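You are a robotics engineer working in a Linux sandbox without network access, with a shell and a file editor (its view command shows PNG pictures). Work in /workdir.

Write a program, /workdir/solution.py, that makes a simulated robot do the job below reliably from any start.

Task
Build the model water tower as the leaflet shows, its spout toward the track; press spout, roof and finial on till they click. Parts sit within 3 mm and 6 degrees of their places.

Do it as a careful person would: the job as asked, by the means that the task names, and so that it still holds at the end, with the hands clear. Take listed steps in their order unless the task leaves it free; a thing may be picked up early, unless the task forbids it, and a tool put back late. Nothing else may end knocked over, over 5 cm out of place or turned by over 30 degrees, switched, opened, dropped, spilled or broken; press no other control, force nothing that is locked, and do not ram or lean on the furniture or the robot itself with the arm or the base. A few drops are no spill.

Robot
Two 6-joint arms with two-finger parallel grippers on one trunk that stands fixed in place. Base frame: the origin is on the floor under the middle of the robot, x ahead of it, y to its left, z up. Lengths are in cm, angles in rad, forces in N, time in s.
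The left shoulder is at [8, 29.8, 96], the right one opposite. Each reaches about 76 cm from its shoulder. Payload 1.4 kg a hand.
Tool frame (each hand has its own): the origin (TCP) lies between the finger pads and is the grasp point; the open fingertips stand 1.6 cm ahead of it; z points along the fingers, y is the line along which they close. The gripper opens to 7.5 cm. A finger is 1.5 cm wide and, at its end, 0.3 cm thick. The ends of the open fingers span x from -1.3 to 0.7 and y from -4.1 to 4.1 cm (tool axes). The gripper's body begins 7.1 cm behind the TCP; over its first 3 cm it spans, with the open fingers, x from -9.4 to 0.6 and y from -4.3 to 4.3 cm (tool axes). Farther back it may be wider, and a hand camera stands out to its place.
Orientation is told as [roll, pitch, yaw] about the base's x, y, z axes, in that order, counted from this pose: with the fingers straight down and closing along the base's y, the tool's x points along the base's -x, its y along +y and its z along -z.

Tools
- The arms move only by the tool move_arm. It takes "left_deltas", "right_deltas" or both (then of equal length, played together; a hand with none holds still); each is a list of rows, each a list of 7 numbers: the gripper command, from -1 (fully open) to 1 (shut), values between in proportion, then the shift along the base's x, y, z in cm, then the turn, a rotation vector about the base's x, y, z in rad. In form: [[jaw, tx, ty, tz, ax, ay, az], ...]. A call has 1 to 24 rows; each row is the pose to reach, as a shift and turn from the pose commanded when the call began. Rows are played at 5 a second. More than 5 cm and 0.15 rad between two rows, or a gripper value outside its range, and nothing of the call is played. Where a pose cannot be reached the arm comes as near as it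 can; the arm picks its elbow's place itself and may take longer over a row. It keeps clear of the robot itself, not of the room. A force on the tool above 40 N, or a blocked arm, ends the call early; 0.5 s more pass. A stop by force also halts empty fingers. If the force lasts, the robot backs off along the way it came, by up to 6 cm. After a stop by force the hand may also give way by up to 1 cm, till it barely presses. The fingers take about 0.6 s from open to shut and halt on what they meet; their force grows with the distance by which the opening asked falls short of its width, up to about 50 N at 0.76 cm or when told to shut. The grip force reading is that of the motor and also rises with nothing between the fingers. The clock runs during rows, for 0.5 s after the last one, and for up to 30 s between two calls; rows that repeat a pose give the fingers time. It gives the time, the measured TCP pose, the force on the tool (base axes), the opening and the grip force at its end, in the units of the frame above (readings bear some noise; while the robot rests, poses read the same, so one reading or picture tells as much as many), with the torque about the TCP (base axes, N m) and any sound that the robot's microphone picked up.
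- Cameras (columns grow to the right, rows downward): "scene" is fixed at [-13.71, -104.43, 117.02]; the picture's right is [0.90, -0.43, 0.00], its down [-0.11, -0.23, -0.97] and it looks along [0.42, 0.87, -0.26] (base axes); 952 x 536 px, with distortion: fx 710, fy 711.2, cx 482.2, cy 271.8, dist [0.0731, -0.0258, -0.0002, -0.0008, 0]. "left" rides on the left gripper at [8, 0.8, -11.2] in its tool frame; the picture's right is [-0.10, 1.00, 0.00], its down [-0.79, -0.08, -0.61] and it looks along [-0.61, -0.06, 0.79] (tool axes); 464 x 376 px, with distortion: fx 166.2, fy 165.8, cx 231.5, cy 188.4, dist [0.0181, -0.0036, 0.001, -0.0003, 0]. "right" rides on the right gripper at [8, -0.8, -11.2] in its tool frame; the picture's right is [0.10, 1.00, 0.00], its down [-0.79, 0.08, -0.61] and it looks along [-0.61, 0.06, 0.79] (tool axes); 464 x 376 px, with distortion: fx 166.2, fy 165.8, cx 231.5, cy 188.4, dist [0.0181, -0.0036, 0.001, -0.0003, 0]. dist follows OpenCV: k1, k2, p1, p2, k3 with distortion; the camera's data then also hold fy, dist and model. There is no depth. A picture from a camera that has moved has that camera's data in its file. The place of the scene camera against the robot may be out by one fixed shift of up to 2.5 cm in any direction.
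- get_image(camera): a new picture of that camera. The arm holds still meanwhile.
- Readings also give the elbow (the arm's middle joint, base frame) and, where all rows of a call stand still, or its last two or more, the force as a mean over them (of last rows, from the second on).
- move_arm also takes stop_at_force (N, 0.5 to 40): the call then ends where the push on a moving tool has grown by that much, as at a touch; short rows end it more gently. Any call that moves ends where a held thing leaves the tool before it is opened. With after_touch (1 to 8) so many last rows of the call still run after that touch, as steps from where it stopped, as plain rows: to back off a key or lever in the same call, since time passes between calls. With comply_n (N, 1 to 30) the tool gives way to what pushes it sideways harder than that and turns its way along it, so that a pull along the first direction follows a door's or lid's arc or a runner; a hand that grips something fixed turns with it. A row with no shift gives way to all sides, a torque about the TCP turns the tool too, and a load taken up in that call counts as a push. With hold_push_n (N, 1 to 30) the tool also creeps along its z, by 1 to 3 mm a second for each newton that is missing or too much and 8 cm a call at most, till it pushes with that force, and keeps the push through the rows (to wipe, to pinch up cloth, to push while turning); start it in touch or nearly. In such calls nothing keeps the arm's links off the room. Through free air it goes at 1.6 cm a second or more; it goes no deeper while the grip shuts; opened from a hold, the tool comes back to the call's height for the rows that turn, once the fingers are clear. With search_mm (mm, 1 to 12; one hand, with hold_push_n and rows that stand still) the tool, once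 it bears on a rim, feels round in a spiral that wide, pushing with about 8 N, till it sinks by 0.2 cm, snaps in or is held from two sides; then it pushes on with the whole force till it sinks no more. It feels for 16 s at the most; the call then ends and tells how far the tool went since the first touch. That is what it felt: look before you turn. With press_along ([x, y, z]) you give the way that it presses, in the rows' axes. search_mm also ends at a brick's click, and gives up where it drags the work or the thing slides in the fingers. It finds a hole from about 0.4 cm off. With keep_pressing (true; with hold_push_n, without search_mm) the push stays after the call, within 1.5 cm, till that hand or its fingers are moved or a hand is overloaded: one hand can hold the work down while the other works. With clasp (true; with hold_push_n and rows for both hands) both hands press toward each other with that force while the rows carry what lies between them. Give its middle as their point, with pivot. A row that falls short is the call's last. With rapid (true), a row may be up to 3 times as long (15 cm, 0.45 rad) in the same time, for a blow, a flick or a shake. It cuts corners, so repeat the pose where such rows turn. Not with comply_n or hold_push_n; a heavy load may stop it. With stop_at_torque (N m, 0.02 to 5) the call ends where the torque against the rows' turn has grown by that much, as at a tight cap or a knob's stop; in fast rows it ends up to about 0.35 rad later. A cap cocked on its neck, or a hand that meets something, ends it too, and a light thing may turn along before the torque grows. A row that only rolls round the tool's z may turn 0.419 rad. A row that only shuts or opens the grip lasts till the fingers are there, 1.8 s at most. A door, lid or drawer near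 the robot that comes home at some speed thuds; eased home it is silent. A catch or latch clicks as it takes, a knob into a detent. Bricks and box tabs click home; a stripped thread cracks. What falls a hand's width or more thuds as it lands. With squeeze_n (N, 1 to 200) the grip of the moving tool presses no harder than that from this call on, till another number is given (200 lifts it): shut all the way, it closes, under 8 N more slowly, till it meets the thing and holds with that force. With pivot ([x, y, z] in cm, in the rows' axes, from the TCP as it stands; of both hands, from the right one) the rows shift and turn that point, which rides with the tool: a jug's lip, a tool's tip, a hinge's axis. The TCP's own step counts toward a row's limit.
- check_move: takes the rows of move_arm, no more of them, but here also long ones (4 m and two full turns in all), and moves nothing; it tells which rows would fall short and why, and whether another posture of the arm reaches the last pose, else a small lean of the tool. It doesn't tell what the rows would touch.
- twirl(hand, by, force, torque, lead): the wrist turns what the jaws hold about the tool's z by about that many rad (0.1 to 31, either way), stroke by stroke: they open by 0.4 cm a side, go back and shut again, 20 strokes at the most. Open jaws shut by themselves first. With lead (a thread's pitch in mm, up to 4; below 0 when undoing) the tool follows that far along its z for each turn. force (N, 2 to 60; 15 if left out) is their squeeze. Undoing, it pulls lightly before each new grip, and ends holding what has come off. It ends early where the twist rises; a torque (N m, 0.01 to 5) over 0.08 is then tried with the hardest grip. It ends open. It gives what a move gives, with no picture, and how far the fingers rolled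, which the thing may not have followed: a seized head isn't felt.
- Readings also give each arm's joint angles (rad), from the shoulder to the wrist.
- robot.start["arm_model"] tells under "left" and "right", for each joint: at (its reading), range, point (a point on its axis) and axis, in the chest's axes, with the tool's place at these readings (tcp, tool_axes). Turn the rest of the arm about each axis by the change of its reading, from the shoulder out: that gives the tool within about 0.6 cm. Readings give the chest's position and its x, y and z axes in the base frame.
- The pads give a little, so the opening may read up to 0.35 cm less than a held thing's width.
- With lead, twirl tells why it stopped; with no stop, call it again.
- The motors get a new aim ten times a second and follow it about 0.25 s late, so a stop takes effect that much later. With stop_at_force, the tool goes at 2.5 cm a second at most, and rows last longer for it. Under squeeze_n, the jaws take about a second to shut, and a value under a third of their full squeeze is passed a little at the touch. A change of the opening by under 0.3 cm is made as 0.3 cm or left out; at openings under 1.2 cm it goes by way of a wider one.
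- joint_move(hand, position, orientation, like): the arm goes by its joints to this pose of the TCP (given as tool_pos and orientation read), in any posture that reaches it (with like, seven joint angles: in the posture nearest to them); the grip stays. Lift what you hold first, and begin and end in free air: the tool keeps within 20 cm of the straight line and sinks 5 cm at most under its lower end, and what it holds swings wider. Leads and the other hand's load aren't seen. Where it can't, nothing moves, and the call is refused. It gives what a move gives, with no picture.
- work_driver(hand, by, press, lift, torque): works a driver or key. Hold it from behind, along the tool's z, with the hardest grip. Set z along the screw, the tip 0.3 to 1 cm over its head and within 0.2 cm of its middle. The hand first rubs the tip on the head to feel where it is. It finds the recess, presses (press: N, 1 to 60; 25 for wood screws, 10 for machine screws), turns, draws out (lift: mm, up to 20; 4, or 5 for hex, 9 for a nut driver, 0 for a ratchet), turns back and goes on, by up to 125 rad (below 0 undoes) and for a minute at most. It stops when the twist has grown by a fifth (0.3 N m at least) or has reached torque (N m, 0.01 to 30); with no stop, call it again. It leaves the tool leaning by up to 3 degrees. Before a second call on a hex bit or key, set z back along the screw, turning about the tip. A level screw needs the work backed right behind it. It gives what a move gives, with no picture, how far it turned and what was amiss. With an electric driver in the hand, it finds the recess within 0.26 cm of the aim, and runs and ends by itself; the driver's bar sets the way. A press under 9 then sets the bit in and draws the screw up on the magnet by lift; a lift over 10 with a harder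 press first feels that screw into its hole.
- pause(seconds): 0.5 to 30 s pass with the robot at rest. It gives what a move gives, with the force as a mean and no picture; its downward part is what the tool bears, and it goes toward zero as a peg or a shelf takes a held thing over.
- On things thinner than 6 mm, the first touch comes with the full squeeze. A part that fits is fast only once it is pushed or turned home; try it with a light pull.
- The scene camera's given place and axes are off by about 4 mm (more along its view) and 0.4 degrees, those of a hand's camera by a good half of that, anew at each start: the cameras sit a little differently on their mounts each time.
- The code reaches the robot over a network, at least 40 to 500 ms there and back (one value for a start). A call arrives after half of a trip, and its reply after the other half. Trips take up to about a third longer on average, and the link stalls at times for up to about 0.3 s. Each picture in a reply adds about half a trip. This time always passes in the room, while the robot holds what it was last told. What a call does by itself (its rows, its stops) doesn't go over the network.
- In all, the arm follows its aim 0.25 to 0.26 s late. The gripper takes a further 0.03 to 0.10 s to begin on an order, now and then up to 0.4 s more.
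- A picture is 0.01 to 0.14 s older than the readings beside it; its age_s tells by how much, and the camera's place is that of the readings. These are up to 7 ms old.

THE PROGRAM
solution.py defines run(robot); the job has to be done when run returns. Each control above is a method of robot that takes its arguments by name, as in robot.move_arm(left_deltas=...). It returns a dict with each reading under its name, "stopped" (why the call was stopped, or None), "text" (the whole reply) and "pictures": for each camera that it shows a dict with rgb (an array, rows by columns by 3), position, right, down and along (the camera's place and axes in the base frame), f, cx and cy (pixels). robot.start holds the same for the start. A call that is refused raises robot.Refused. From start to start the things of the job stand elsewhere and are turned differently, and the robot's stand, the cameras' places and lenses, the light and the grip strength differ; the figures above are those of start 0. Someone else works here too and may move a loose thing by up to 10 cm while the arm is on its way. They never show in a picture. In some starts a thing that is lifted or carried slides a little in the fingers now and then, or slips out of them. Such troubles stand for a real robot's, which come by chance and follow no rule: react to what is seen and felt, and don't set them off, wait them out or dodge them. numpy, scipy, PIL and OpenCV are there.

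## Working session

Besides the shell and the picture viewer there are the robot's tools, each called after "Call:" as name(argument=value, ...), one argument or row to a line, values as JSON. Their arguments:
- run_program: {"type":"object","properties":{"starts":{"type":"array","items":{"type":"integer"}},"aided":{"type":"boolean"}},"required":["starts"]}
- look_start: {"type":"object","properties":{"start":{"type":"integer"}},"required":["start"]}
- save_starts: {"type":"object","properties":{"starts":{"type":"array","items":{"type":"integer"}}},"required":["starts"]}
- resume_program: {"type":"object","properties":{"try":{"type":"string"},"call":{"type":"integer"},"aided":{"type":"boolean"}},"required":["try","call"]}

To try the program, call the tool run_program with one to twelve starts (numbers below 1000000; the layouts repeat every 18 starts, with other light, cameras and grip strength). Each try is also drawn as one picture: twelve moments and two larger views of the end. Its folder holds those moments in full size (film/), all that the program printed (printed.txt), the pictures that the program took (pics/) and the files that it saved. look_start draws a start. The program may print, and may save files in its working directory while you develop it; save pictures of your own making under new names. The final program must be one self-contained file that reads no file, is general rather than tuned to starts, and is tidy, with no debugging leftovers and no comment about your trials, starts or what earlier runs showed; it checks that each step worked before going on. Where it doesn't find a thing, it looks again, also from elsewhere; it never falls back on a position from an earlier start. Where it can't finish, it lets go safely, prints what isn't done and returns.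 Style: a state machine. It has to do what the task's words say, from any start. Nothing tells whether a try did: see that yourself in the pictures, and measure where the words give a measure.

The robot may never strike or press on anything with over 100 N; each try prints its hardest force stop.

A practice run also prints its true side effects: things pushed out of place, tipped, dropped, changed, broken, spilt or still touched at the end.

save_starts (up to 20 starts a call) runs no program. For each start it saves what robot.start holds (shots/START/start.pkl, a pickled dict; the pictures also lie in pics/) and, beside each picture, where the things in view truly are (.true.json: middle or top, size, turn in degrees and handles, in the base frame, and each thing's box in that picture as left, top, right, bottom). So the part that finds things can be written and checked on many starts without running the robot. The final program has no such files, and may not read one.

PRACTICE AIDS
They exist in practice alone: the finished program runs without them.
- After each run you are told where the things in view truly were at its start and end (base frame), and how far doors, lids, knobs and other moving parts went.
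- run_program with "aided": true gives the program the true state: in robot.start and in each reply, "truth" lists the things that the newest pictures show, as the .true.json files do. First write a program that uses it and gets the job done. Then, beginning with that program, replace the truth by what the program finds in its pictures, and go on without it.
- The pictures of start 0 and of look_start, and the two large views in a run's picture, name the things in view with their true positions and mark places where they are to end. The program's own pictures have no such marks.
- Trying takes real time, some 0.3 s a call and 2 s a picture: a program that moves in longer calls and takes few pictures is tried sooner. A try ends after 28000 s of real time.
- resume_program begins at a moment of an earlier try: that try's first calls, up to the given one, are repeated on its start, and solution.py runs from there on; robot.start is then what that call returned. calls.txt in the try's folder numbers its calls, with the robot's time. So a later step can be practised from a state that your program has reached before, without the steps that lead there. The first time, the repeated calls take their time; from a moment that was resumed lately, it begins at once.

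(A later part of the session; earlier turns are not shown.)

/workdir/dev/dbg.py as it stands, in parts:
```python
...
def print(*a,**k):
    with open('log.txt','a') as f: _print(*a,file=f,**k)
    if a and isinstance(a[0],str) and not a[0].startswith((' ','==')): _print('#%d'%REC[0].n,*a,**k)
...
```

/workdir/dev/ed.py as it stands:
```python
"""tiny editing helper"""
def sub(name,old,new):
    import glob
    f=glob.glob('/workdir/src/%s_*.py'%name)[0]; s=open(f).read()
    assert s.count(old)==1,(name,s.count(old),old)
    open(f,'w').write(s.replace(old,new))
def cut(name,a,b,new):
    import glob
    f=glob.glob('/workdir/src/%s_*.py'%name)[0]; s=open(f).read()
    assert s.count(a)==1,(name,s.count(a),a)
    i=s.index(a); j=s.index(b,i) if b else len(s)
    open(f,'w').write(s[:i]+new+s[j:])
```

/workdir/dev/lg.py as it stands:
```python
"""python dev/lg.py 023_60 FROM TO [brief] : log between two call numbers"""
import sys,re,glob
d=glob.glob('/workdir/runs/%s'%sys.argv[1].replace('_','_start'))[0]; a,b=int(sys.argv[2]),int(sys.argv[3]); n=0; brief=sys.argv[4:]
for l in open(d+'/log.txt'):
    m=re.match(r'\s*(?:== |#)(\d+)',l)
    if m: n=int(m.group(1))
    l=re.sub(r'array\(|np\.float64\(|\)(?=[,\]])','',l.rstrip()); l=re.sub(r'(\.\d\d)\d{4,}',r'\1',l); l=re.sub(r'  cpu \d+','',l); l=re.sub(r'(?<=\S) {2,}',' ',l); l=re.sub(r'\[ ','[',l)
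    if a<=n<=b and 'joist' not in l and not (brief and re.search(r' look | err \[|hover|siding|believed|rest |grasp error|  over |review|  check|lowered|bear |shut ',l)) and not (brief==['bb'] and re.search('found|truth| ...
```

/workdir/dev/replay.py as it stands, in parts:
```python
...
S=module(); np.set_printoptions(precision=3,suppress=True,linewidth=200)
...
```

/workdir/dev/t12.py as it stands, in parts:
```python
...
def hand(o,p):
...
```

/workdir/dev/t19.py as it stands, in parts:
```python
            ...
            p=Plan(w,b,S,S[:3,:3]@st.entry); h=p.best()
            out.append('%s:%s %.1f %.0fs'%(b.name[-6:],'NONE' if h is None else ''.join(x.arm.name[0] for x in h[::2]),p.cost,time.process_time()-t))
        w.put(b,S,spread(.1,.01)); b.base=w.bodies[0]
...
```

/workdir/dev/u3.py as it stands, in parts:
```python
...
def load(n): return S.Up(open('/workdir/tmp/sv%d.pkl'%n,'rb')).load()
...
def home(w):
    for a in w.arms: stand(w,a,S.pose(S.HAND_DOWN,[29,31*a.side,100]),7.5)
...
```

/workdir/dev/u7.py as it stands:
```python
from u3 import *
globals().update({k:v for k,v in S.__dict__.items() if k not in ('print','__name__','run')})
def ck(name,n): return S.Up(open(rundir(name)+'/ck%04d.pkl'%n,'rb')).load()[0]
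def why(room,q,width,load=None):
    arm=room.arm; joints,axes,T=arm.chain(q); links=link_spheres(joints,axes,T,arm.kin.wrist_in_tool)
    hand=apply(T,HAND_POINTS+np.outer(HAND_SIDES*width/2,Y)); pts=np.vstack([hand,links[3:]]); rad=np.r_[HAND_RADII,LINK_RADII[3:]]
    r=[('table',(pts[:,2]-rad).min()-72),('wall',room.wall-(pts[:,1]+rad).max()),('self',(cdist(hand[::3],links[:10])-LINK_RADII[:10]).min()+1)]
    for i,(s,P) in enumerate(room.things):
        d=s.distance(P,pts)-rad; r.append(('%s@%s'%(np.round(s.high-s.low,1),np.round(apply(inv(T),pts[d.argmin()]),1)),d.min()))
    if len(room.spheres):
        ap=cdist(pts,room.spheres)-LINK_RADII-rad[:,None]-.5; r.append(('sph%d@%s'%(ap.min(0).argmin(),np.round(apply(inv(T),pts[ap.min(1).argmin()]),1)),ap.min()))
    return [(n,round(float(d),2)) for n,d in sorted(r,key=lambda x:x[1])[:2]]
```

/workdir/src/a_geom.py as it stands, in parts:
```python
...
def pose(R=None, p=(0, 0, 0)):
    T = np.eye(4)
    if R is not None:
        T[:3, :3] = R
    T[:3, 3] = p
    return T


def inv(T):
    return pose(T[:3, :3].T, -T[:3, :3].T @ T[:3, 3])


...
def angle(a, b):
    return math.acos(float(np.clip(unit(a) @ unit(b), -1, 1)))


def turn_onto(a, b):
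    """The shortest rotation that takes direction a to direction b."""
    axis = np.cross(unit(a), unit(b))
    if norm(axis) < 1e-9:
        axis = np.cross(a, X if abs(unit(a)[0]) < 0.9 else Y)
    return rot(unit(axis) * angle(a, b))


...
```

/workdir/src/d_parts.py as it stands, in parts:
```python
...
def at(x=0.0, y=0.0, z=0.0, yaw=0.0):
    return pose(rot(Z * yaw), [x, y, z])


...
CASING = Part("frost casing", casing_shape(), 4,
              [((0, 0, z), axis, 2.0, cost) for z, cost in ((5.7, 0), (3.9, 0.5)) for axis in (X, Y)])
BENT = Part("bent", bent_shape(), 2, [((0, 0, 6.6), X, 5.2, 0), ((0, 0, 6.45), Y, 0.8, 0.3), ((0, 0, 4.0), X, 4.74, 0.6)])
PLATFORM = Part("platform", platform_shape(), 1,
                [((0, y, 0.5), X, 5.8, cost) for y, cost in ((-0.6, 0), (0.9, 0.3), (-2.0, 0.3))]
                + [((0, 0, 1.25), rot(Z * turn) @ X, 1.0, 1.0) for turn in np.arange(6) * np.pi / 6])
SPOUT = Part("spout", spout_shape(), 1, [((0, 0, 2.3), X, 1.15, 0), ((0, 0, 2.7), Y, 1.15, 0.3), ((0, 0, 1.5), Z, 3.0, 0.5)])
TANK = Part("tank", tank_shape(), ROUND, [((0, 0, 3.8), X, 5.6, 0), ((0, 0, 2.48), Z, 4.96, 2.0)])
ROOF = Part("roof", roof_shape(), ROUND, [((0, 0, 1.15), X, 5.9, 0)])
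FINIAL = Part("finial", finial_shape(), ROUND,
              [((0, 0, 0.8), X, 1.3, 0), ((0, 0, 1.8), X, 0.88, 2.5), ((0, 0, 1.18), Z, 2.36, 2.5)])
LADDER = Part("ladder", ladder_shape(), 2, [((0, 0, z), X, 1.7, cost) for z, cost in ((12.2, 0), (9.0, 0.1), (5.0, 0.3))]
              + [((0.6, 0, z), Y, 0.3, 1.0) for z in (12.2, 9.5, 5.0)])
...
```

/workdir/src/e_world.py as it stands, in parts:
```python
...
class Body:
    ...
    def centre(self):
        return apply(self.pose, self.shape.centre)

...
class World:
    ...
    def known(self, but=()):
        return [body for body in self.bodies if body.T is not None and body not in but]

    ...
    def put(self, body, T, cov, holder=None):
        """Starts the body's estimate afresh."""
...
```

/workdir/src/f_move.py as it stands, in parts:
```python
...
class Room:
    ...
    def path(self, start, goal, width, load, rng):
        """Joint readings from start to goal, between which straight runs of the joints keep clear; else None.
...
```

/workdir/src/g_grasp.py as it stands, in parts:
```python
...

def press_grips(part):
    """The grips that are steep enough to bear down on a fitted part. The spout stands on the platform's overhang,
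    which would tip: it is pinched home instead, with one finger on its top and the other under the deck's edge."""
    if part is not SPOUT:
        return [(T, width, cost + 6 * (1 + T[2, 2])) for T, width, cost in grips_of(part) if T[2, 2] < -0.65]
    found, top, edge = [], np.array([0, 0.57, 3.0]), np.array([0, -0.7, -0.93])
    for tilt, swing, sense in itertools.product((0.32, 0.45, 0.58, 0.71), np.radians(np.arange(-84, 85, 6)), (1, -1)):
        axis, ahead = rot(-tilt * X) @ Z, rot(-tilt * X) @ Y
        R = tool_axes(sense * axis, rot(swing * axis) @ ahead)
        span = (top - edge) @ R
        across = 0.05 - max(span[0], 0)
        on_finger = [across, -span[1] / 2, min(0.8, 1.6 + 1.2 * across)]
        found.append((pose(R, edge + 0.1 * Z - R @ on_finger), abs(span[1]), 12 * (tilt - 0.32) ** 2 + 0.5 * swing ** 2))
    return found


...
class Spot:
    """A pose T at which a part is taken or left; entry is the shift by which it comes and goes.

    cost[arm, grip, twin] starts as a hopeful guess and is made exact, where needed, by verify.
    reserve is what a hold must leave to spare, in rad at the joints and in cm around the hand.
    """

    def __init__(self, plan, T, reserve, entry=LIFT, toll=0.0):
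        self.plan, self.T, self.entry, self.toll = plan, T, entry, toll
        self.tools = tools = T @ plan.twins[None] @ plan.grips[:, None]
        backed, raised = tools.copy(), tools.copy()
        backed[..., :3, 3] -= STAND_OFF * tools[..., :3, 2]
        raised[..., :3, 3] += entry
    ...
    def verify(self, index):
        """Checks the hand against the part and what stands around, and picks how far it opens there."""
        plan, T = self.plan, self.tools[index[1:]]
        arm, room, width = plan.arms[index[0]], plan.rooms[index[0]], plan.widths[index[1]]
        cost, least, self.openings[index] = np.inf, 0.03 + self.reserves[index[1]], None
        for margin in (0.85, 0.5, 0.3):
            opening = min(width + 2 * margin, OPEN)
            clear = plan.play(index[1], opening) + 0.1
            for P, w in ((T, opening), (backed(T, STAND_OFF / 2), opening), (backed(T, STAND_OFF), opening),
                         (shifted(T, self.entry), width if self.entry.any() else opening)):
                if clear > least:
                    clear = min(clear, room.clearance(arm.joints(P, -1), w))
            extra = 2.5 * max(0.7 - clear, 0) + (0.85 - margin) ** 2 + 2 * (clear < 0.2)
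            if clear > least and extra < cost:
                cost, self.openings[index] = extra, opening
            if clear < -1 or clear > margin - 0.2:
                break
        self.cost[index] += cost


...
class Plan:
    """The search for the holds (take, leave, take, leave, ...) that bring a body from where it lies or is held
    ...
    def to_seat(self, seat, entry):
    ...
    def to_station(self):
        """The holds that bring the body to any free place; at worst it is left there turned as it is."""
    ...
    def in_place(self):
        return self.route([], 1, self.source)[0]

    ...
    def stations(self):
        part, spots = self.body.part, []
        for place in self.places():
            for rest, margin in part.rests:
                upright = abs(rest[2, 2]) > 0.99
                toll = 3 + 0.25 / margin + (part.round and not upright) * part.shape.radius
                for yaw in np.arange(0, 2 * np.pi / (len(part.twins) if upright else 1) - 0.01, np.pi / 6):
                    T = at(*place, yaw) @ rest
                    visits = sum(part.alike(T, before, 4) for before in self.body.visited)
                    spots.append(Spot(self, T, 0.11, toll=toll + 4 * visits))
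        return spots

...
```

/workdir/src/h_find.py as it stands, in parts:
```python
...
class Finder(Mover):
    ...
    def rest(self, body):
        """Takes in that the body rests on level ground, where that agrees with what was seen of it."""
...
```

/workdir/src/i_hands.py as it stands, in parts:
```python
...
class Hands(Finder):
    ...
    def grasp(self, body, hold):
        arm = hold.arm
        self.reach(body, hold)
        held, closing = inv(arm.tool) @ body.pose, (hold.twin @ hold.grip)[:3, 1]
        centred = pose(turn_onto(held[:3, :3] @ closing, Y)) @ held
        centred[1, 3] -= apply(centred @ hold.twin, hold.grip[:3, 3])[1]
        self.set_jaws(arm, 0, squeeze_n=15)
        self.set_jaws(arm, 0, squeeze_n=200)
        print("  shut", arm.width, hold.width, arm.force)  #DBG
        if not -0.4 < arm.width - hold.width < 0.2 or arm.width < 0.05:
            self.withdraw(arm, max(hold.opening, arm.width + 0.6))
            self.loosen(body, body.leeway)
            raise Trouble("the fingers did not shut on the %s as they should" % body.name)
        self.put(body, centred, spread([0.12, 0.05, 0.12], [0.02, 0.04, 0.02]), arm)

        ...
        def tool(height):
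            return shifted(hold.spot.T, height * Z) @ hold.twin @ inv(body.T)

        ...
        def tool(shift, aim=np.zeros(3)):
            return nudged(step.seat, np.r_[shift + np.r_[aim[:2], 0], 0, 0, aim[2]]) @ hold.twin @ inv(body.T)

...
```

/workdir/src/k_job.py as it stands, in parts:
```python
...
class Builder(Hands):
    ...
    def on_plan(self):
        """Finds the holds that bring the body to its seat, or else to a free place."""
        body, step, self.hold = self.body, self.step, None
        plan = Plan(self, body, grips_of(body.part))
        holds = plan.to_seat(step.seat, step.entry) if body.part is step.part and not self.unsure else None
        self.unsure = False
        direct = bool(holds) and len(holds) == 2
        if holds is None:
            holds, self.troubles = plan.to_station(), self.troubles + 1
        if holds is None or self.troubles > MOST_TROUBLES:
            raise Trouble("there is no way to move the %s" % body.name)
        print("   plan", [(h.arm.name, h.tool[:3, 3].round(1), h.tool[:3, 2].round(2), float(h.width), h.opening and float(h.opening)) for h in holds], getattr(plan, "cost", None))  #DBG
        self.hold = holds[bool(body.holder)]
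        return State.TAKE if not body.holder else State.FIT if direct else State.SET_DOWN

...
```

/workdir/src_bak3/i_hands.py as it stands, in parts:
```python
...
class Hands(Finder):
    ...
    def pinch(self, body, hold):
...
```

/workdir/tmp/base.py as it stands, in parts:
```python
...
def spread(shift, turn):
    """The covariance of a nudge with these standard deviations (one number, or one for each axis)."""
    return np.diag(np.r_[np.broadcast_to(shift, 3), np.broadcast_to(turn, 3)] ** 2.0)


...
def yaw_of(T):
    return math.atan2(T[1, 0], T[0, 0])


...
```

```bash
cd /workdir/dev; export OMP_NUM_THREADS=1; python - <<'EOF'
from ed import *
sub('g','''def press_grips(part):''','''def twisted_grips(part):
    """For a part that is hemmed in: grips that are askew about the fingers, and turn it as they shut."""
    return [(T @ at(yaw=twist), width, cost + 8 * abs(twist))
            for T, width, cost in grips_of(part) for twist in (-0.36, -0.24, -0.12, 0.12, 0.24, 0.36)]


def press_grips(part):''')
sub('d','for z, cost in ((5.7, 0), (3.9, 0.5)) for axis','for z, cost in ((5.7, 0), (3.9, 0.5), (1.5, 1.5)) for axis')
sub('i','''        held, closing = inv(arm.tool) @ body.pose, (hold.twin @ hold.grip)[:3, 1]
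        centred = pose(turn_onto(held[:3, :3] @ closing, Y)) @ held
''','''        held, asked = inv(arm.tool) @ body.pose, hold.grip[:3, 1]
        closing = max((sense * pinch[1] for pinch in body.part.pinches for sense in (1, -1)), key=asked.dot)
        twist = 0 if body.part.round else angle(asked, closing)
        centred = pose(turn_onto((held @ hold.twin)[:3, :3] @ (closing if twist else asked), Y)) @ held
''')
sub('i','''hold.width < 0.2 or arm.width''','''hold.width < 0.2 + twist or arm.width''')
sub('i','''[0.02, 0.04, 0.02]), arm)''','''[0.02, 0.04, 0.02 + twist / 2]), arm)''')
sub('k','''            holds, self.troubles = plan.to_station(), self.troubles + 1
''','''            holds, self.troubles = plan.to_station(), self.troubles + 1
        if holds is None and not body.holder:
            holds = Plan(self, body, twisted_grips(body.part)).in_place()
''')
EOF
grep -n "def angle" -A3 ../src/a_geom.py
cat > /tmp/t9.py <<'EOF'
import sys; sys.path.insert(0,'/workdir/dev')
from u7 import *
import time
w=ck('023_59',26); b=w.body; st=w.step
t=time.time(); p=Plan(w,b,grips_of(b.part)); h=p.to_seat(st.seat,st.entry); print(p.cost,time.time()-t)
h=p.to_station(); print(h,time.time()-t)
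h=Plan(w,b,twisted_grips(b.part)).in_place(); print(time.time()-t, h and [(x.arm.name,x.tool[:3,3].round(1),x.tool[:3,2].round(2),x.tool[:3,1].round(2),x.opening) for x in h])
for P in (CASING,BENT,PLATFORM,SPOUT,TANK,ROOF,FINIAL,LADDER):
    t=time.time(); g=grips_of(P); print(P.name,len(P.fine_skin),len(g),round(time.time()-t,1), sorted({round(float(x[1]),2) for x in g}))
print([np.degrees(np.arctan2(g[0][0,2],-g[0][2,2])).round() for g in grips_of(SPOUT) if abs(g[0][1,1])>.9 and g[0][1,1]>0])
EOF
python /tmp/t9.py
```

```text
93:def angle(a, b):
94-    return math.acos(float(np.clip(unit(a) @ unit(b), -1, 1)))
95-
96-
inf 1.4849798679351807
None 1.9803416728973389
2.788078546524048 [('right', array([ 56.3, -21.1,  74.2]), array([ 0.21,  0.04, -0.98]), array([-0.28,  0.96, -0.03]), np.float64(3.7)), ('right', array([ 56.3, -21.1,  74.2]), array([ 0.21,  0.04, -0.98]), array([-0.28,  0.96, -0.03]), np.float64(3.7))]
frost casing 1594 1046 0.0 [2.0]
bent 2213 383 0.4 [0.8, 4.74, 5.2]
platform 2810 1294 2.9 [1.0, 5.8]
spout 545 886 0.2 [1.15, 3.0]
tank 3672 186 0.2 [4.96, 5.6]
roof 2844 180 0.2 [5.9]
finial 340 217 0.1 [0.88, 1.3, 2.36]
ladder 964 1251 0.5 [0.3, 1.7]
[np.float64(120.0), np.float64(120.0), np.float64(114.0), np.float64(114.0), np.float64(114.0), np.float64(108.0), np.float64(108.0), np.float64(108.0), np.float64(102.0), np.float64(102.0), np.float64(102.0), np.float64(96.0), np.float64(96.0), np.float64(96.0), np.float64(90.0), np.float64(90.0), np.float64(90.0), np.float64(84.0), np.float64(84.0), np.float64(84.0), np.float64(78.0), np.float64(78.0), np.float64(78.0), np.float64(72.0), np.float64(72.0), np.float64(72.0), np.float64(66.0), np.float64(66.0), np.float64(66.0), np.float64(60.0), np.float64(60.0), np.float64(60.0), np.float64(54.0), np.float64(54.0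), np.float64(54.0), np.float64(48.0), np.float64(48.0), np.float64(42.0), np.float64(42.0), np.float64(36.0), np.float64(36.0), np.float64(30.0), np.float64(30.0), np.float64(24.0), np.float64(24.0), np.float64(18.0), np.float64(18.0), np.float64(12.0), np.float64(12.0), np.float64(6.0), np.float64(6.0), np.float64(0.0), np.float64(0.0), np.float64(-6.0), np.float64(-6.0), np.float64(-12.0), np.float64(-12.0), np.float64(-18.0), np.float64(-18.0), np.float64(-24.0), np.float64(-24.0), np.float64(-30.0), np.float64(-30.0), np.float64(-36.0), np.float64(-36.0), np.float64(-42.0), np.float64(-42.0), np.float64(-48.0), np.float64(-48.0), np.float64(-54.0), np.float64(-54.0), np.float64(-60.0), np.float64(-60.0), np.float64(-66.0), np.float64(-66.0), np.float64(-72.0), np.float64(-72.0), np.float64(-78.0), np.float64(-78.0), np.float64(-84.0), np.float64(-84.0), np.float64(-90.0), np.float64(-96.0)]
```

```bash
cd /workdir/dev; export OMP_NUM_THREADS=1; python - <<'EOF'
from ed import *
cut('i','        closing = max((sense','        centred[1, 3] -=','''        axes = [asked] if body.part.round else [sense * pinch[1] for pinch in body.part.pinches for sense in (1, -1)]
        closing = max(axes, key=asked.dot)
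        twist, centred = angle(asked, closing), pose(turn_onto((held @ hold.twin)[:3, :3] @ closing, Y)) @ held
''')
EOF
(python u3.py 0 1 2 3 4 5 6 7 8 > /tmp/u3a.txt 2>&1 &  python u3.py 9 10 11 12 13 14 15 16 17 > /tmp/u3b.txt 2>&1; wait); cat /tmp/u3a.txt /tmp/u3b.txt | sed 's/ w[0-9]*\/[0-9]*//g'
```

```text
0 casi:r 2.1 L66 | be:l 0.6 L42 | be:l 0.3 L30 | atfo:l 2.2 L18 | spo:lr 14.6 15s L78 Pl64 | ta:l 0.2 L24 | ro:l 0.4 L24 | fini:l 7.4 L72 Pl24 | ladd:l 8.0 L72
1 casi:r 0.2 L24 | be:r 0.5 L36 | be:r 0.2 L24 | atfo:l 3.8 L0 | spo:ll 17.6 12s L66 Pr85 | ta:l 0.2 L24 | ro:l 0.6 L6 | fini:l 7.5 L72 Pl12 | ladd:r 1.5 L48
2 casi:r 0.0 L0 | be:r 0.0 L0 | be:r 0.0 L0 | atfo:l 5.3 L12 | spo:lr 17.2 10s L72 Pl64 | ta:l 0.2 L24 | ro:r 0.7 L0 | fini:l 7.7 L72 Pr6 | ladd:r 0.8 L6
3 casi:r 0.0 L0 | be:r 0.0 L6 | be:r 0.0 L0 | atfo:l 5.1 L24 | spo:ll 13.6 15s L66 Pl87 | ta:l 0.1 L18 | ro:l 0.7 L24 | fini:l 7.1 L72 Pr12 | ladd:r 1.6 L42
4 casi:r 0.0 L6 | be:r 0.0 L0 | be:r 0.0 L0 | atfo:l 1.6 L18 | spo:lrr 19.5 L24 Pl64 | ta:l 0.1 L18 | ro:l 0.6 L24 | fini:l 2.8 L66 Pr0 | ladd:r 0.3 L0
5 casi:rr 9.6 L66 | be:l 0.8 L48 | be:l 0.3 L30 | atfo:l 2.5 L18 | spo:l 6.2 L66 Pl64 | ta:l 0.2 L24 | ro:l 0.7 L24 | fini:l 7.3 L90 Pl24 | ladd:r 2.6 L54
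6 casi:r 0.5 L36 | be:r 0.3 L30 | be:l 0.5 L36 | atfo:l 2.2 L6 | spo:ll 12.2 L6 Pr64 | ta:l 0.0 L6 | ro:l 0.7 L18 | fini:l 6.5 L66 Pl12 | ladd:rl 9.6 L6
7 casi:r 0.0 L0 | be:r 0.0 L0 | be:r 0.0 L6 | atfo:l 1.2 L24 | spo:lr 13.9 L66 Pl57 | ta:l 0.0 L6 | ro:l 0.4 L18 | fini:ll 19.6 11s L84 Pl12 | ladd:r 1.0 L12
8 casi:rr 8.4 L66 | be:r 0.1 L12 | be:r 1.6 L24 | atfo:l 3.4 L6 | spo:lr 14.2 11s L66 Pl64 | ta:l 0.0 L6 | ro:l 0.6 L12 | fini:l 3.1 L66 Pl12 | ladd:l 6.4 L78
9 casi:r 1.0 L36 | be:r 0.5 L36 | be:r 0.2 L24 | atfo:l 9.7 18s L30 | spo:l 7.4 L66 Pl80 | ta:l 0.2 L30 | ro:l 1.4 L30 | fini:r 5.5 L84 Pl30 | ladd:r 1.5 L48
10 casi:r 0.3 L30 | be:r 0.2 L24 | be:r 0.5 L36 | atfo:l 5.3 L18 | spo:llr 22.7 L18 Pr64 | ta:l 0.3 L30 | ro:l 1.2 L30 | fini:l 5.4 L84 Pl30 | ladd:rl 12.1 L78
11 casi:r 0.1 L18 | be:r 0.1 L12 | be:r 0.2 L24 | atfo:l 3.6 L12 | spo:lll 20.6 L18 Pr64 | ta:l 0.0 L0 | ro:l 0.6 L0 | fini:l 5.4 L72 Pl0 | ladd:l 8.6 L72
12 casi:r 0.5 L36 | be:r 0.2 L24 | be:r 1.0 L30 | atfo:lr 7.7 L48 | spo:lr 13.8 20s L66 Pl64 | ta:l 0.6 L42 | ro:l 0.9 L42 Pr30 | fini:l 8.2 L66 Pr30 | ladd:rl 11.0 8s L84
13 casi:r 0.1 L18 | be:r 0.1 L18 | be:l 0.3 L30 | atfo:l 2.6 L0 | spo:lr 12.2 L24 Pl64 | ta:l 0.1 L24 | ro:l 0.7 L24 | fini:l 0.9 L12 | ladd:l 8.0 L72
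14 casi:r 3.0 L72 | be:r 0.3 L30 | be:l 6.1 L30 | atfo:r 3.3 L30 | spo:llr 24.2 13s L24 Pr64 | ta:l 0.1 L24 | ro:l 1.2 L24 | fini:r 3.6 L90 Pl24 | ladd:l 7.2 L78
15 casi:rl 5.3 L42 | be:r 0.8 L48 | be:r 2.4 L54 | atfo:l 10.0 L36 | spo:rr 16.3 14s L48 Pr64 | ta:l 0.6 L42 | ro:l 1.1 L42 Pr42 | fini:l 3.4 L90 Pr42 | ladd:rr 10.8 L84
16 casi:rr 6.6 L66 | be:r 0.0 L6 | be:l 0.1 L18 | atfo:l 1.9 L30 | spo:NONE inf | ta:l 0.0 L0 | ro:l 1.0 L6 | fini:lr 15.8 10s L90 Pl0 | ladd:r 4.5 L24
17 casi:r 0.0 L6 | be:r 0.0 L6 | be:r 0.0 L0 | atfo:l 0.9 L0 | spo:lrrl 31.9 9s L12 Pl57 | ta:l 0.0 L6 | ro:l 0.6 L0 | fini:l 10.7 L84 Pl0 | ladd:r 1.6 L42
```

```bash
cd /workdir/dev; export OMP_NUM_THREADS=1; cat > u8.py <<'EOF'
"""python u8.py PART n... : offline plan for one part"""
from u3 import *
name=sys.argv[1]
for n in map(int,sys.argv[2:]):
    w=load(n); used=[]
    for st in w.steps:
        home(w)
        b=next(b for b in w.parts if b.part is st.part and b not in used); used.append(b); t=time.process_time()
        if name in b.name:
            if not b.base: w.rest(b)
            p=S.Plan(w,b,S.grips_of(b.part)); h=p.to_seat(st.seat,st.entry); t=time.process_time()-t
            d=lambda x:'%s%s w%.1f L%.0f @%s'%(x.arm.name[0],'XYZ'[int(abs(x.grip[:3,1]).argmax())],x.width,degrees(S.angle(x.tool[:3,2],-S.Z)),x.tool[:2,3].round().astype(int))
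            print(n,'%.1f %.0fs'%(p.cost,t),'up',b.T[2,:3].round(1),' | '.join(d(x) for x in h or []),flush=True)
            break
        w.put(b,st.seat,S.spread(.1,.01)); b.base=st.base
EOF
python - <<'EOF'
from ed import *
sub('g','np.inf, 0.03 + self.reserves[index[1]], None','np.inf, 0.04 + self.reserves[index[1]] / 2, None')
sub('g','reserve is what a hold must leave to spare, in rad at the joints and in cm around the hand.','reserve is how far (rad) a hold must keep from the joints\' limits; it asks for more room around the hand, too.')
sub('g','Spot(self, T, 0.11, toll','Spot(self, T, 0.09, toll')
EOF
(python u8.py spout 0 1 2 3 4 5 6 7 8 > /tmp/u3a.txt 2>&1 &  python u8.py spout 9 10 11 12 13 14 15 16 17 > /tmp/u3b.txt 2>&1; wait); cat /tmp/u3a.txt /tmp/u3b.txt
```

```text
0 14.6 16s up [ 1. -0.  0.] lZ w3.0 L1 @[52 30] | lZ w3.0 L0 @[39  1] | rY w1.1 L12 @[38  2] | rY w1.1 L78 @[55 11]
1 17.6 13s up [ 1. -0.  0.] lZ w3.0 L25 @[58 42] | lZ w3.0 L24 @[51 38] | lY w1.1 L24 @[52 37] | lY w1.1 L66 @[50  6]
2 17.2 8s up [1. 0. 0.] lZ w3.0 L12 @[48 23] | lZ w3.0 L12 @[37 16] | rY w1.1 L18 @[38 15] | rY w1.1 L72 @[38 -9]
3 13.6 15s up [1. 0. 0.] lZ w3.0 L0 @[29 25] | lZ w3.0 L0 @[33  9] | lY w1.1 L24 @[33  7] | lY w1.1 L66 @[46 -6]
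4 19.5 8s up [ 1. -0.  0.] lZ w3.0 L0 @[47 18] | lZ w3.0 L0 @[40 11] | rY w1.1 L36 @[41  9] | rY w1.1 L63 @[40  9] | rX w1.1 L16 @[40 11] | rX w1.1 L24 @[31 -7]
5 6.2 6s up [ 1.  0. -0.] lY w1.1 L24 @[32 28] | lY w1.1 L66 @[51 12]
6 12.2 3s up [ 1. -0. -0.] lY w1.1 L30 @[38 24] | lY w1.1 L68 @[ 47 -13] | lX w1.1 L34 @[ 48 -13] | lX w1.1 L6 @[47  6]
7 13.9 9s up [ 1. -0.  0.] lZ w3.0 L1 @[36 17] | lZ w3.0 L0 @[36 21] | rY w1.1 L24 @[35 19] | rY w1.1 L66 @[33 -1]
8 14.2 13s up [ 1.  -0.1  0.1] lZ w3.0 L7 @[24 36] | lZ w3.0 L6 @[28  0] | rY w1.1 L24 @[29 -2] | rY w1.1 L66 @[43  0]
9 7.4 4s up [ 1. -0.  0.] lY w1.1 L24 @[34 26] | lY w1.1 L66 @[55  6]
10 22.7 5s up [ 1. -0.  0.] lZ w3.0 L1 @[56 26] | lZ w3.0 L0 @[40 27] | lY w1.1 L30 @[39 25] | lY w1.1 L68 @[ 45 -17] | rX w1.1 L58 @[ 46 -17] | rX w1.1 L18 @[50 -2]
11 20.6 5s up [ 0.9 -0.3  0.2] lZ w3.0 L11 @[40 40] | lZ w3.0 L12 @[34 29] | lY w1.1 L36 @[33 28] | lY w1.1 L63 @[35 30] | lX w1.1 L22 @[35 29] | lX w1.1 L18 @[40  5]
12 13.8 23s up [ 1. -0.  0.] lZ w3.0 L1 @[45 22] | lZ w3.0 L0 @[38  1] | rY w1.1 L24 @[37 -1] | rY w1.1 L66 @[52 -7]
13 10.3 1s up [ 1. -0. -0.] lY w1.1 L31 @[47 41] | lY w1.1 L68 @[ 45 -13] | lX w1.1 L34 @[ 46 -13] | lX w1.1 L6 @[37  7]
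14 24.2 17s up [1.  0.3 0.1] lZ w3.0 L17 @[46 36] | lZ w3.0 L0 @[34 23] | lY w1.1 L36 @[34 21] | lY w1.1 L54 @[34  1] | rX w1.1 L24 @[34  0] | rX w1.1 L24 @[50  1]
15 16.3 17s up [ 1. -0.  0.] rY w1.1 L36 @[44 13] | rY w1.1 L54 @[38 -4] | rX w1.1 L48 @[38 -3] | rX w1.1 L48 @[59 -5]
16 inf 0s up [-0.2 -1.   0. ] 
17 28.7 8s up [1. 0. 0.] lZ w3.0 L7 @[27 25] | lZ w3.0 L6 @[50 11] | lY w1.1 L30 @[50 13] | lY w1.1 L60 @[ 32 -19] | rY w1.1 L0 @[ 31 -20] | rY w1.1 L0 @[34  9]
```

```bash
cd /workdir/dev; export OMP_NUM_THREADS=1; cat > /tmp/t9.py <<'EOF'
import sys; sys.path.insert(0,'/workdir/dev')
from u7 import *
w=load(16)
for x in w.known(): print(x.name,x.centre.round(1),round(np.degrees(yaw_of(x.T))))
b=w.parts[4]; print(b.T.round(2))
import json,glob
for f in glob.glob('/workdir/shots/16/pics/*scene*.true.json'):
    for t in json.load(open(f)): 
        if 'spout' in str(t): print(t)
EOF
python /tmp/t9.py; ls ../shots/16 ../shots/16/pics
```

```text
footing [30.5 10.1 73. ] -2
trestle rack [ 37.7 -18.   72.8] -88
tank rack [40.8 31.7 72.8] -102
leaflet [70.7 -6.  85.2] -94
frost casing [36.8 -3.5 73. ] 11
bent [ 42.6 -13.3  76.5] -89
bent [ 32.5 -13.6  76.5] -89
platform [31.2 40.4 73.8] -68
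spout [22.8  4.4 74. ] -3
tank [49.5 33.1 75. ] 0
roof [43.3 25.  74.1] 0
finial [26.9 30.5 72.8] -58
ladder [ 42.9 -23.3  79.2] -88
[[ 0.98 -0.19  0.06 22.43]
 [-0.05  0.04  1.    2.89]
 [-0.19 -0.98  0.03 72.44]
 [ 0.    0.    0.    1.  ]]
../shots/16:
pics
start.pkl

../shots/16/pics:
000_left.json
000_left.png
000_left.true.json
000_right.json
000_right.png
000_right.true.json
000_scene.json
000_scene.png
000_scene.true.json
```

```bash
cd /workdir; cp -r src src_bak7; python dev/build.py; python -c "import ast;ast.parse(open('solution.py').read())"
```

```text
(no output)
```

Call:
run_program(
  starts=[59,60,62,69,16,17],
  aided=true,
)

```text
start 59: the program ran to its end; ended at 653 s after 380 calls; force stops 0; side effects: none; picture: runs/028_start59/film.png
truly, at the start (base frame, cm): water tower footing middle [53.0, 9.9, 73.0], turned -173.0 degrees; frost casing middle [56.2, -20.8, 73.0], turned 100.0 degrees; trestle bent middle [35.7, -13.9, 76.6], turned -89.0 degrees; trestle bent middle [45.7, -13.7, 76.6], turned -89.0 degrees; tank platform middle [32.4, 37.6, 74.4], turned 132.0 degrees; water tank middle [48.6, 37.2, 75.1], turned 179.0 degrees; tower ladder middle [45.9, -23.7, 79.2], turned -89.0 degrees; water spout middle [34.5, 28.5, 73.2], turned -61.0 degrees; tank roof middle [31.1, 20.4, 74.2], turned 10.0 degrees; roof finial middle [38.1, 20.4, 72.6], turned -73.0 degrees; tank parts rack middle [39.9, 30.9, 72.8], turned -89.0 degrees; trestle parts rack middle [40.8, -18.3, 72.8], turned -89.0 degrees
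truly, at the end (base frame, cm): water tower footing middle [53.0, 9.9, 73.0], turned -173.0 degrees; frost casing middle [53.2, 8.1, 76.7], turned 7.0 degrees; trestle bent middle [53.6, 6.1, 77.0], turned -173.0 degrees; trestle bent middle [53.0, 10.2, 77.0], turned -173.0 degrees; tank platform middle [38.5, -0.7, 72.8], turned 90.0 degrees; water tank middle [48.6, 37.2, 75.1], turned 179.0 degrees; tower ladder middle [45.9, -23.7, 79.2], turned -88.0 degrees; water spout middle [34.5, 28.5, 73.2], turned -61.0 degrees; tank roof middle [31.1, 20.4, 74.2], turned 10.0 degrees; roof finial middle [38.1, 20.4, 72.6], turned -73.0 degrees; tank parts rack middle [39.9, 30.9, 72.8], turned -89.0 degrees; trestle parts rack middle [40.8, -18.3, 72.8], turned -89.0 degrees
#228 fit: the bent is not where it was
#257 examine: the left arm cannot reach there
#265 examine: the left arm cannot reach there
#273 examine: the left arm cannot reach there
#281 examine: the left arm cannot reach there
#289 examine: the left arm cannot reach there
#297 examine: the left arm cannot reach there
#305 examine: the left arm cannot reach there
#313 examine: the left arm cannot reach there
#321 examine: the left arm cannot reach there
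#329 examine: the left arm cannot reach there
#337 examine: the left arm cannot reach there
#345 examine: the left arm cannot reach there
#353 examine: the left arm cannot reach there
#361 examine: the left arm cannot reach there
#369 examine: the left arm cannot reach there
#380 not done: platform, spout, tank, roof, finial, ladder

start 60: the program ran to its end; ended at 762 s after 460 calls; force stops 0; side effects: none; picture: runs/028_start60/film.png
truly, at the start (base frame, cm): water tower footing middle [47.3, 8.7, 73.0], turned -10.0 degrees; frost casing middle [40.0, -19.6, 76.1], turned 75.0 degrees; trestle bent middle [43.5, -13.3, 76.6], turned -92.0 degrees; trestle bent middle [53.5, -13.6, 76.6], turned -92.0 degrees; tank platform middle [31.0, 40.2, 73.4], turned 146.0 degrees; water tank middle [51.9, 41.5, 75.0], turned 57.0 degrees; tower ladder middle [53.2, -23.6, 79.2], turned -92.0 degrees; water spout middle [36.0, 24.0, 73.2], turned 106.0 degrees; tank roof middle [54.4, 26.1, 74.2], turned 161.0 degrees; roof finial middle [45.8, 37.4, 73.2], turned 114.0 degrees; tank parts rack middle [42.5, 31.0, 72.8], turned -90.0 degrees; water tower leaflet middle [74.6, 16.3, 85.3], turned -97.0 degrees; trestle parts rack middle [48.4, -17.9, 72.8], turned -92.0 degrees
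truly, at the end (base frame, cm): water tower footing middle [47.3, 8.7, 73.0], turned -10.0 degrees; frost casing middle [47.7, 10.5, 76.7], turned 170.0 degrees; trestle bent middle [48.1, 12.5, 77.0], turned 170.0 degrees; trestle bent middle [47.3, 8.4, 77.0], turned -11.0 degrees; tank platform middle [44.1, 26.5, 73.4], turned 91.0 degrees; water tank middle [51.9, 41.5, 75.0], turned 57.0 degrees; tower ladder middle [53.2, -23.6, 79.2], turned -92.0 degrees; water spout middle [36.0, 24.0, 73.2], turned 106.0 degrees; tank roof middle [54.4, 26.1, 74.2], turned 161.0 degrees; roof finial middle [45.8, 37.4, 73.2], turned 114.0 degrees; tank parts rack middle [42.5, 31.0, 72.8], turned -90.0 degrees; trestle parts rack middle [48.4, -17.9, 72.8], turned -92.0 degrees
#234 fit: the bent is not where it was
#264 examine: the left arm cannot reach there
#276 examine: the left arm cannot reach there
#288 examine: the left arm cannot reach there
#300 examine: the left arm cannot reach there
#312 examine: the left arm cannot reach there
#324 examine: the left arm cannot reach there
#337 examine: the left arm cannot reach there
#349 examine: the left arm cannot reach there
#361 examine: the left arm cannot reach there
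#373 examine: the left arm cannot reach there
#385 examine: the left arm cannot reach there
#397 examine: the left arm cannot reach there
#409 examine: the left arm cannot reach there
#421 examine: the left arm cannot reach there
#433 examine: the left arm cannot reach there
#445 examine: the left arm cannot reach there
#460 not done: platform, spout, tank, roof, finial, ladder

start 62: the program ran to its end; ended at 1236 s after 838 calls; force stops 0; side effects: none; picture: runs/028_start62/film.png
truly, at the start (base frame, cm): water tower footing middle [45.0, 1.9, 73.0], turned -68.0 degrees; frost casing middle [54.4, -29.7, 73.0], turned 139.0 degrees; trestle bent middle [32.5, -18.5, 76.6], turned -90.0 degrees; trestle bent middle [42.5, -18.5, 76.6], turned -90.0 degrees; tank platform middle [37.3, 27.1, 74.1], turned -116.0 degrees; water tank middle [46.5, 36.9, 74.9], turned 19.0 degrees; tower ladder middle [42.5, -28.5, 79.2], turned -90.0 degrees; water spout middle [25.4, 34.8, 72.6], turned -96.0 degrees; tank roof middle [29.2, 15.1, 74.1], turned -68.0 degrees; roof finial middle [47.9, 16.8, 73.2], turned 105.0 degrees; trestle parts rack middle [37.5, -23.0, 72.8], turned -90.0 degrees; tank parts rack middle [41.0, 25.4, 72.8], turned -88.0 degrees; water tower leaflet middle [71.3, 6.7, 85.3], turned -86.0 degrees
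truly, at the end (base frame, cm): water tower footing middle [45.1, 1.9, 73.0], turned -68.0 degrees; frost casing middle [46.7, 2.6, 76.7], turned -158.0 degrees; trestle bent middle [48.7, 3.3, 77.0], turned -68.0 degrees; trestle bent middle [44.8, 1.8, 77.0], turned -68.0 degrees; tank platform middle [46.0, 2.3, 81.0], turned -69.0 degrees; water tank middle [46.6, 2.5, 83.5], turned 174.0 degrees; tower ladder middle [50.2, 3.9, 79.6], turned -68.0 degrees; water spout middle [41.7, 0.5, 82.6], turned -65.0 degrees; tank roof middle [46.6, 2.5, 87.2], turned -23.0 degrees; roof finial middle [46.6, 2.5, 89.4], turned 165.0 degrees; trestle parts rack middle [37.5, -23.0, 72.8], turned -90.0 degrees; tank parts rack middle [41.0, 25.5, 72.8], turned -87.0 degrees
#655 fit: the ladder does not go in
#692 take: the plan for the left hand is out of date
#838 the water tower is built

start 69: the program ran to its end; ended at 1123 s after 778 calls; force stops 0; side effects: none; picture: runs/028_start69/film.png
truly, at the start (base frame, cm): water tower footing middle [59.8, -2.1, 73.0], turned -10.0 degrees; frost casing middle [56.0, -32.3, 76.1], turned 47.0 degrees; trestle bent middle [42.5, -23.5, 76.6], turned -90.0 degrees; trestle bent middle [52.5, -23.5, 76.6], turned -90.0 degrees; tank platform middle [55.1, 22.6, 73.4], turned 17.0 degrees; water tank middle [59.3, 31.6, 74.5], turned -14.0 degrees; tower ladder middle [52.5, -33.5, 79.2], turned -90.0 degrees; water spout middle [44.9, 15.8, 73.2], turned 1.0 degrees; tank roof middle [37.4, 10.6, 74.2], turned -101.0 degrees; roof finial middle [45.5, 10.0, 72.6], turned -18.0 degrees; trestle parts rack middle [47.5, -28.0, 72.8], turned -90.0 degrees; tank parts rack middle [45.4,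 22.7, 72.8], turned -81.0 degrees
truly, at the end (base frame, cm): water tower footing middle [59.8, -2.1, 73.0], turned -10.0 degrees; frost casing middle [60.2, -0.3, 76.7], turned 80.0 degrees; trestle bent middle [60.6, 1.8, 77.0], turned -10.0 degrees; trestle bent middle [59.8, -2.3, 77.0], turned -10.0 degrees; tank platform middle [60.0, -1.0, 81.0], turned -9.0 degrees; water tank middle [60.1, -0.3, 83.5], turned -85.0 degrees; tower ladder middle [60.8, 3.3, 79.6], turned -10.0 degrees; water spout middle [59.2, -5.6, 82.6], turned -12.0 degrees; tank roof middle [60.1, -0.3, 87.2], turned -24.0 degrees; roof finial middle [60.1, -0.3, 89.4], turned 128.0 degrees; tank parts rack middle [45.4, 22.7, 72.8], turned -81.0 degrees; trestle parts rack middle [47.5, -28.0, 72.8], turned -90.0 degrees
#310 take: the plan for the right hand is out of date
#778 the water tower is built

start 16: the program ran to its end; ended at 1413 s after 880 calls; force stops 0; side effects: none; picture: runs/028_start16/film.png
truly, at the start (base frame, cm): water tower footing middle [31.1, 10.2, 73.0], turned -2.0 degrees; frost casing middle [37.3, -3.5, 73.0], turned -168.0 degrees; trestle bent middle [33.2, -13.5, 76.6], turned -88.0 degrees; trestle bent middle [43.2, -13.1, 76.6], turned -88.0 degrees; tank platform middle [31.6, 40.3, 73.9], turned -68.0 degrees; water tank middle [49.8, 33.2, 75.1], turned -136.0 degrees; tower ladder middle [43.6, -23.1, 79.2], turned -88.0 degrees; water spout middle [31.8, 29.0, 73.2], turned -10.0 degrees; tank roof middle [43.6, 25.2, 74.3], turned 164.0 degrees; roof finial middle [27.4, 30.5, 72.6], turned -58.0 degrees; tank parts rack middle [41.2, 31.8, 72.8], turned -101.0 degrees; trestle parts rack middle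 [38.4, -17.8, 72.8], turned -88.0 degrees
truly, at the end (base frame, cm): water tower footing middle [31.1, 10.2, 73.0], turned -2.0 degrees; frost casing middle [31.1, 11.9, 76.7], turned -1.0 degrees; trestle bent middle [31.2, 14.1, 77.0], turned 178.0 degrees; trestle bent middle [31.1, 9.8, 77.0], turned -2.0 degrees; tank platform middle [31.2, 11.2, 81.0], turned -2.0 degrees; water tank middle [31.3, 12.0, 83.5], turned -94.0 degrees; tower ladder middle [31.3, 15.6, 79.6], turned 178.0 degrees; water spout middle [31.1, 6.5, 82.6], turned 0.0 degrees; tank roof middle [31.3, 12.0, 87.2], turned -62.0 degrees; roof finial middle [31.3, 12.0, 89.4], turned -138.0 degrees; tank parts rack middle [41.2, 31.8, 72.8], turned -101.0 degrees; trestle parts rack middle [38.4, -17.8, 72.8], turned -88.0 degrees
#260 inspect: the platform has moved
#617 fit: the finial has slid in the fingers
#880 the water tower is built

start 17: the program ran to its end; ended at 870 s after 574 calls; force stops 0; side effects: none; picture: runs/028_start17/film.png
truly, at the start (base frame, cm): water tower footing middle [33.5, 6.7, 73.0], turned 153.0 degrees; frost casing middle [31.7, -26.9, 76.1], turned -12.0 degrees; trestle bent middle [27.7, -13.9, 76.6], turned -90.0 degrees; trestle bent middle [37.7, -13.9, 76.6], turned -90.0 degrees; tank platform middle [26.0, 31.9, 74.1], turned 45.0 degrees; water tank middle [44.4, 37.7, 74.9], turned 75.0 degrees; tower ladder middle [37.8, -23.9, 79.2], turned -90.0 degrees; water spout middle [27.7, 23.2, 73.2], turned -98.0 degrees; tank roof middle [35.8, 31.7, 74.3], turned 78.0 degrees; roof finial middle [35.5, 22.0, 73.2], turned 11.0 degrees; tank parts rack middle [32.9, 30.5, 72.8], turned -84.0 degrees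; trestle parts rack middle [32.7, -18.4, 72.8], turned -90.0 degrees; water tower leaflet middle [65.6, -3.6, 85.3], turned -90.0 degrees
truly, at the end (base frame, cm): water tower footing middle [33.5, 6.7, 73.0], turned 153.0 degrees; frost casing middle [32.7, 5.0, 76.7], turned -118.0 degrees; trestle bent middle [31.7, 3.2, 77.0], turned -28.0 degrees; trestle bent middle [33.6, 6.9, 77.0], turned 153.0 degrees; tank platform middle [33.0, 5.7, 81.0], turned 153.0 degrees; water tank middle [44.4, 37.7, 74.9], turned 75.0 degrees; tower ladder middle [37.8, -23.8, 79.2], turned -90.0 degrees; water spout middle [33.7, -20.6, 73.2], turned -18.0 degrees; tank roof middle [35.8, 31.7, 74.3], turned 78.0 degrees; roof finial middle [35.5, 22.0, 73.2], turned 11.0 degrees; tank parts rack middle [32.9, 30.5, 72.8], turned -84.0 degrees; trestle parts rack middle [32.7, -18.4, 72.8], turned -90.0 degrees
#153 check: the bent is not where it was
#175 inspect: the bent has moved
#310 fit: the bent does not go in
#572 inspect: there is no clear way for the right arm
#572 inspect: there is no clear way for the right arm
#572 inspect: there is no clear way for the right arm
#572 inspect: there is no clear way for the right arm
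#572 inspect: there is no clear way for the right arm
#572 inspect: there is no clear way for the right arm
#572 inspect: there is no clear way for the right arm
#572 inspect: there is no clear way for the right arm
#572 inspect: there is no clear way for the right arm
#572 inspect: there is no clear way for the right arm
#572 inspect: there is no clear way for the right arm
#572 inspect: there is no clear way for the right arm
#572 inspect: there is no clear way for the right arm
#572 inspect: there is no clear way for the right arm
#574 not done: spout, tank, roof, finial, ladder
```

```bash
cd /workdir; python dev/lg.py 028_59 212 266 | cut -c1-190
```

```text
   #213 look l tan[0.75/95] foo[0.74/45] atform[0.69/126]
         atform err [-0.2 -0.01 -0. ] y305 t0
   #215 look l tan[0.76/82] atform[0.70/133]
         atform err [-0.2 -0.01 0.01] y305 t0
   #217 look l tan[0.76/84] atform[0.69/139]
         atform err [-0.2 -0.02 0.01] y305 t0
  grasp error [-0.003 -0.054 -0.032 -0.006 0.002 0.002]
  shut 5.69 5.8 [0.6 1.1 0.1]
   #221 look l tan[0.79/75] foo[0.72/39] atform[0.71/95]
         atform err [-0.24 -0.09 -0.03] y305 t0
== 221 PLAN platform
   plan [('left', [32.3, 38.1, 77.6], [-0.23, -0.21, -0.95], 5.69, None, ('left', [53. , 9.3, 81.7], [0.04, -0.29, -0.95], 5.69, 7.39] 1.44
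== 221 FIT platform
   #224 look l foo[0.85/110] bent[0.62/33] atform[0.58/94]
         atform err [-0.12 -0.04 -0.05] y0 t2
   #227 look r foo[0.47/225] tan[0.71/36] bent[!0.32/45] bent[!0.39/106] atform[0.60/97]
   #228 look l foo[0.88/118] tan[0.67/52] atform[0.60/94]
         atform err [-0.08 -0.07 -0.1 ] y0 t1
fit: the bent is not where it was
== 228 RECOVER platform
== 228 SURVEY platform
      review footing 0.52/133 0.63/188 0.80/182 0.44/152
      review trestle rack 0.77/135 0.60/185 0.61/225 0.53/197
      review tank rack 0.87/50 0.67/107 0.70/44 0.61/113
      review leaflet 0.82/72 0.93/17 0.60/66 0.63/26
      review ladder 0.61/112 0.50/112 0.39/39! 0.39/48!
      review bent 0.35/14! 0.57/48 0.52/48 0.00/0!
      review bent 0.55/41 0.45/7 0.56/29 0.00/0!
      review frost casing 0.74/23 0.62/13 0.69/9 0.00/0!
      review tank 0.65/87 0.76/87 0.59/14 0.00/0!
      review roof 0.00/0! 0.25/29! 0.00/0! 0.46/37
      believed (45, 'roof', [30.831, 20.646, 74.073], [0.007, -0.217, 0.976], '0.46/37 0.52/54 0.25/29! 0.54/56')
      found 50 roof [30.576 20.783 74.061] [-0.001 -0.231 0.973] 0.47/37 0.54/55 0.53/53
      found 45 roof [30.831 20.646 74.073] [0.007 -0.217 0.976] 0.46/37 0.52/54 0.25/29! 0.54/56
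      review spout 0.00/0! 0.84/26 0.00/0! 0.26/6!
      review finial 0.64/26 0.62/27 0.00/0! 0.37/3!
== 246 CHOOSE platform
== 246 CHECK bent
  check [-0.018 0.002 -0. 0.014 0.002 0.002] lean 0.00
   #249 look r foo[0.60/224] tan[0.82/38] bent[0.52/94]
         bent err [-0.06 -0.01 -0.01] y0 t0
  check [-0.015 0.022 0.032 0.01 -0.001 0.002] lean 0.00
   #253 look r foo[0.58/214] bent[0.49/82]
         bent err [-0.05 -0.01 -0.01] y0 t0
  check [-0.013 0.016 0.031 0.008 0. -0.004] lean 0.00
== 253 CHOOSE bent
== 253 CHECK bent
   #254 look r foo[0.57/217] bent[0.60/80]
         bent err [-0.05 -0.02 -0.02] y0 t0
  check [0.034 0.064 0.01 0.007 -0.002 0.001] lean 0.00
   #257 look r foo[0.55/195] bent[0.50/136]
         bent err [-0.05 -0.02 -0.02] y0 t0
  check [0.035 0.062 0.013 0.006 -0.002 0.005] lean 0.00
== 257 CHOOSE bent
== 257 EXAMINE platform
examine: the left arm cannot reach there
== 257 RECOVER platform
== 257 CHOOSE platform
== 257 CHECK bent
   #258 look r foo[0.54/197] bent[0.61/83]
         bent err [-0.05 -0.01 -0.01] y0 t0
  check [0. 0.006 0.028 0.006 -0.002 -0.005] lean 0.00
   #261 look r foo[0.56/221] bent[0.51/79]
         bent err [-0.04 -0.01 -0.02] y0 t0
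  check [0.001 0.005 0.026 0.005 -0.001 -0.009] lean 0.00
== 261 CHOOSE bent
== 261 CHECK bent
   #262 look r foo[0.55/221] bent[0.58/72]
         bent err [-0.05 -0.01 -0.02] y0 t0
  check [0.032 0.06 0.014 0.004 -0.001 0.005] lean 0.00
   #265 look r foo[0.57/193] bent[0.50/137]
         bent err [-0.05 -0.01 -0.02] y0 t0
  check [0.031 0.057 0.015 0.003 0. 0.006] lean 0.00
== 265 CHOOSE bent
== 265 EXAMINE platform
examine: the left arm cannot reach there
== 265 RECOVER platform
== 265 CHOOSE platform
== 265 CHECK bent
   #266 look r foo[0.57/193] bent[0.59/84]
         bent err [-0.04 -0.01 -0.02] y0 t0
  check [0.008 -0.001 0.022 0.004 -0.002 -0.009] lean 0.00
```

```bash
cd /workdir; python dev/lg.py 028_60 222 238 | cut -c1-190; python dev/lg.py 028_60 250 266 b| cut -c1-190
```

```text
   #222 look l tan[0.59/75] atform[0.79/118]
         atform err [-0.11 0.17 0.1 ] y156 t7
  grasp error [0.024 0.048 0.047 -0.001 -0. -0.002]
  shut 5.68 5.8 [0.2 -0.5 0. ]
   #226 look l tan[0.61/84] atform[0.66/96]
         atform err [-0.11 0.15 0.09] y156 t7
== 226 PLAN platform
   plan [('left', [29.5, 38.6, 76.6], [0.11, 0. , -0.99], 5.68, None, ('left', [47.4, 10.9, 81.7], [0.01, 0. , -1. ], 5.68, 7.38] 3.35e-05
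== 226 FIT platform
   #229 look l foo[0.74/143] tan[0.70/63] bent[0.62/22] bent[0.67/55] atform[0.68/97]
         ('bent', 1, 5.2, 47, 0.61, 0.67, 0.04, 'TAKEN') atform err [0.12 0.09 0.09] y0 t0
   #233 look r foo[0.45/238] tan[0.58/106] bent[!0.31/91] bent[!0.39/49] atform[0.41/50]
   #234 look l foo[0.83/181] tan[0.78/55] bent[0.49/52] atform[0.76/97]
         atform err [-0.03 0.05 0.03] y0 t1
fit: the bent is not where it was
== 234 RECOVER platform
== 234 SURVEY platform
      review footing 0.67/227 0.57/240 0.56/32 0.61/178
      review trestle rack 0.69/196 0.56/226 0.68/136 0.79/155
      review tank rack 0.79/63 0.83/61 0.66/103 0.64/146
      review leaflet 0.77/49 0.72/38 0.59/110 0.75/44
      review ladder 0.31/80! 0.33/98! 0.00/0! 0.00/0!
      review bent 0.75/57 0.37/109! 0.61/5! 0.52/39
      review bent 0.62/58 0.00/0! 0.47/78 0.67/34
      review frost casing 0.40/44 0.52/35 0.00/0! 0.80/30
      review tank 0.74/109 0.00/0! 0.78/90 0.78/62
      review roof 0.59/45 0.58/40 0.90/2! 0.45/4!
      review spout 0.00/0! 0.77/33 0.70/33 0.83/36
      review finial 0.78/25 0.00/0! 0.72/26 0.73/12
== 252 CHOOSE platform
== 252 CHECK bent
== 258 CHOOSE bent
== 258 CHECK bent
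== 264 CHOOSE bent
== 264 EXAMINE platform
examine: the left arm cannot reach there
== 264 RECOVER platform
== 264 CHOOSE platform
== 264 CHECK bent
```

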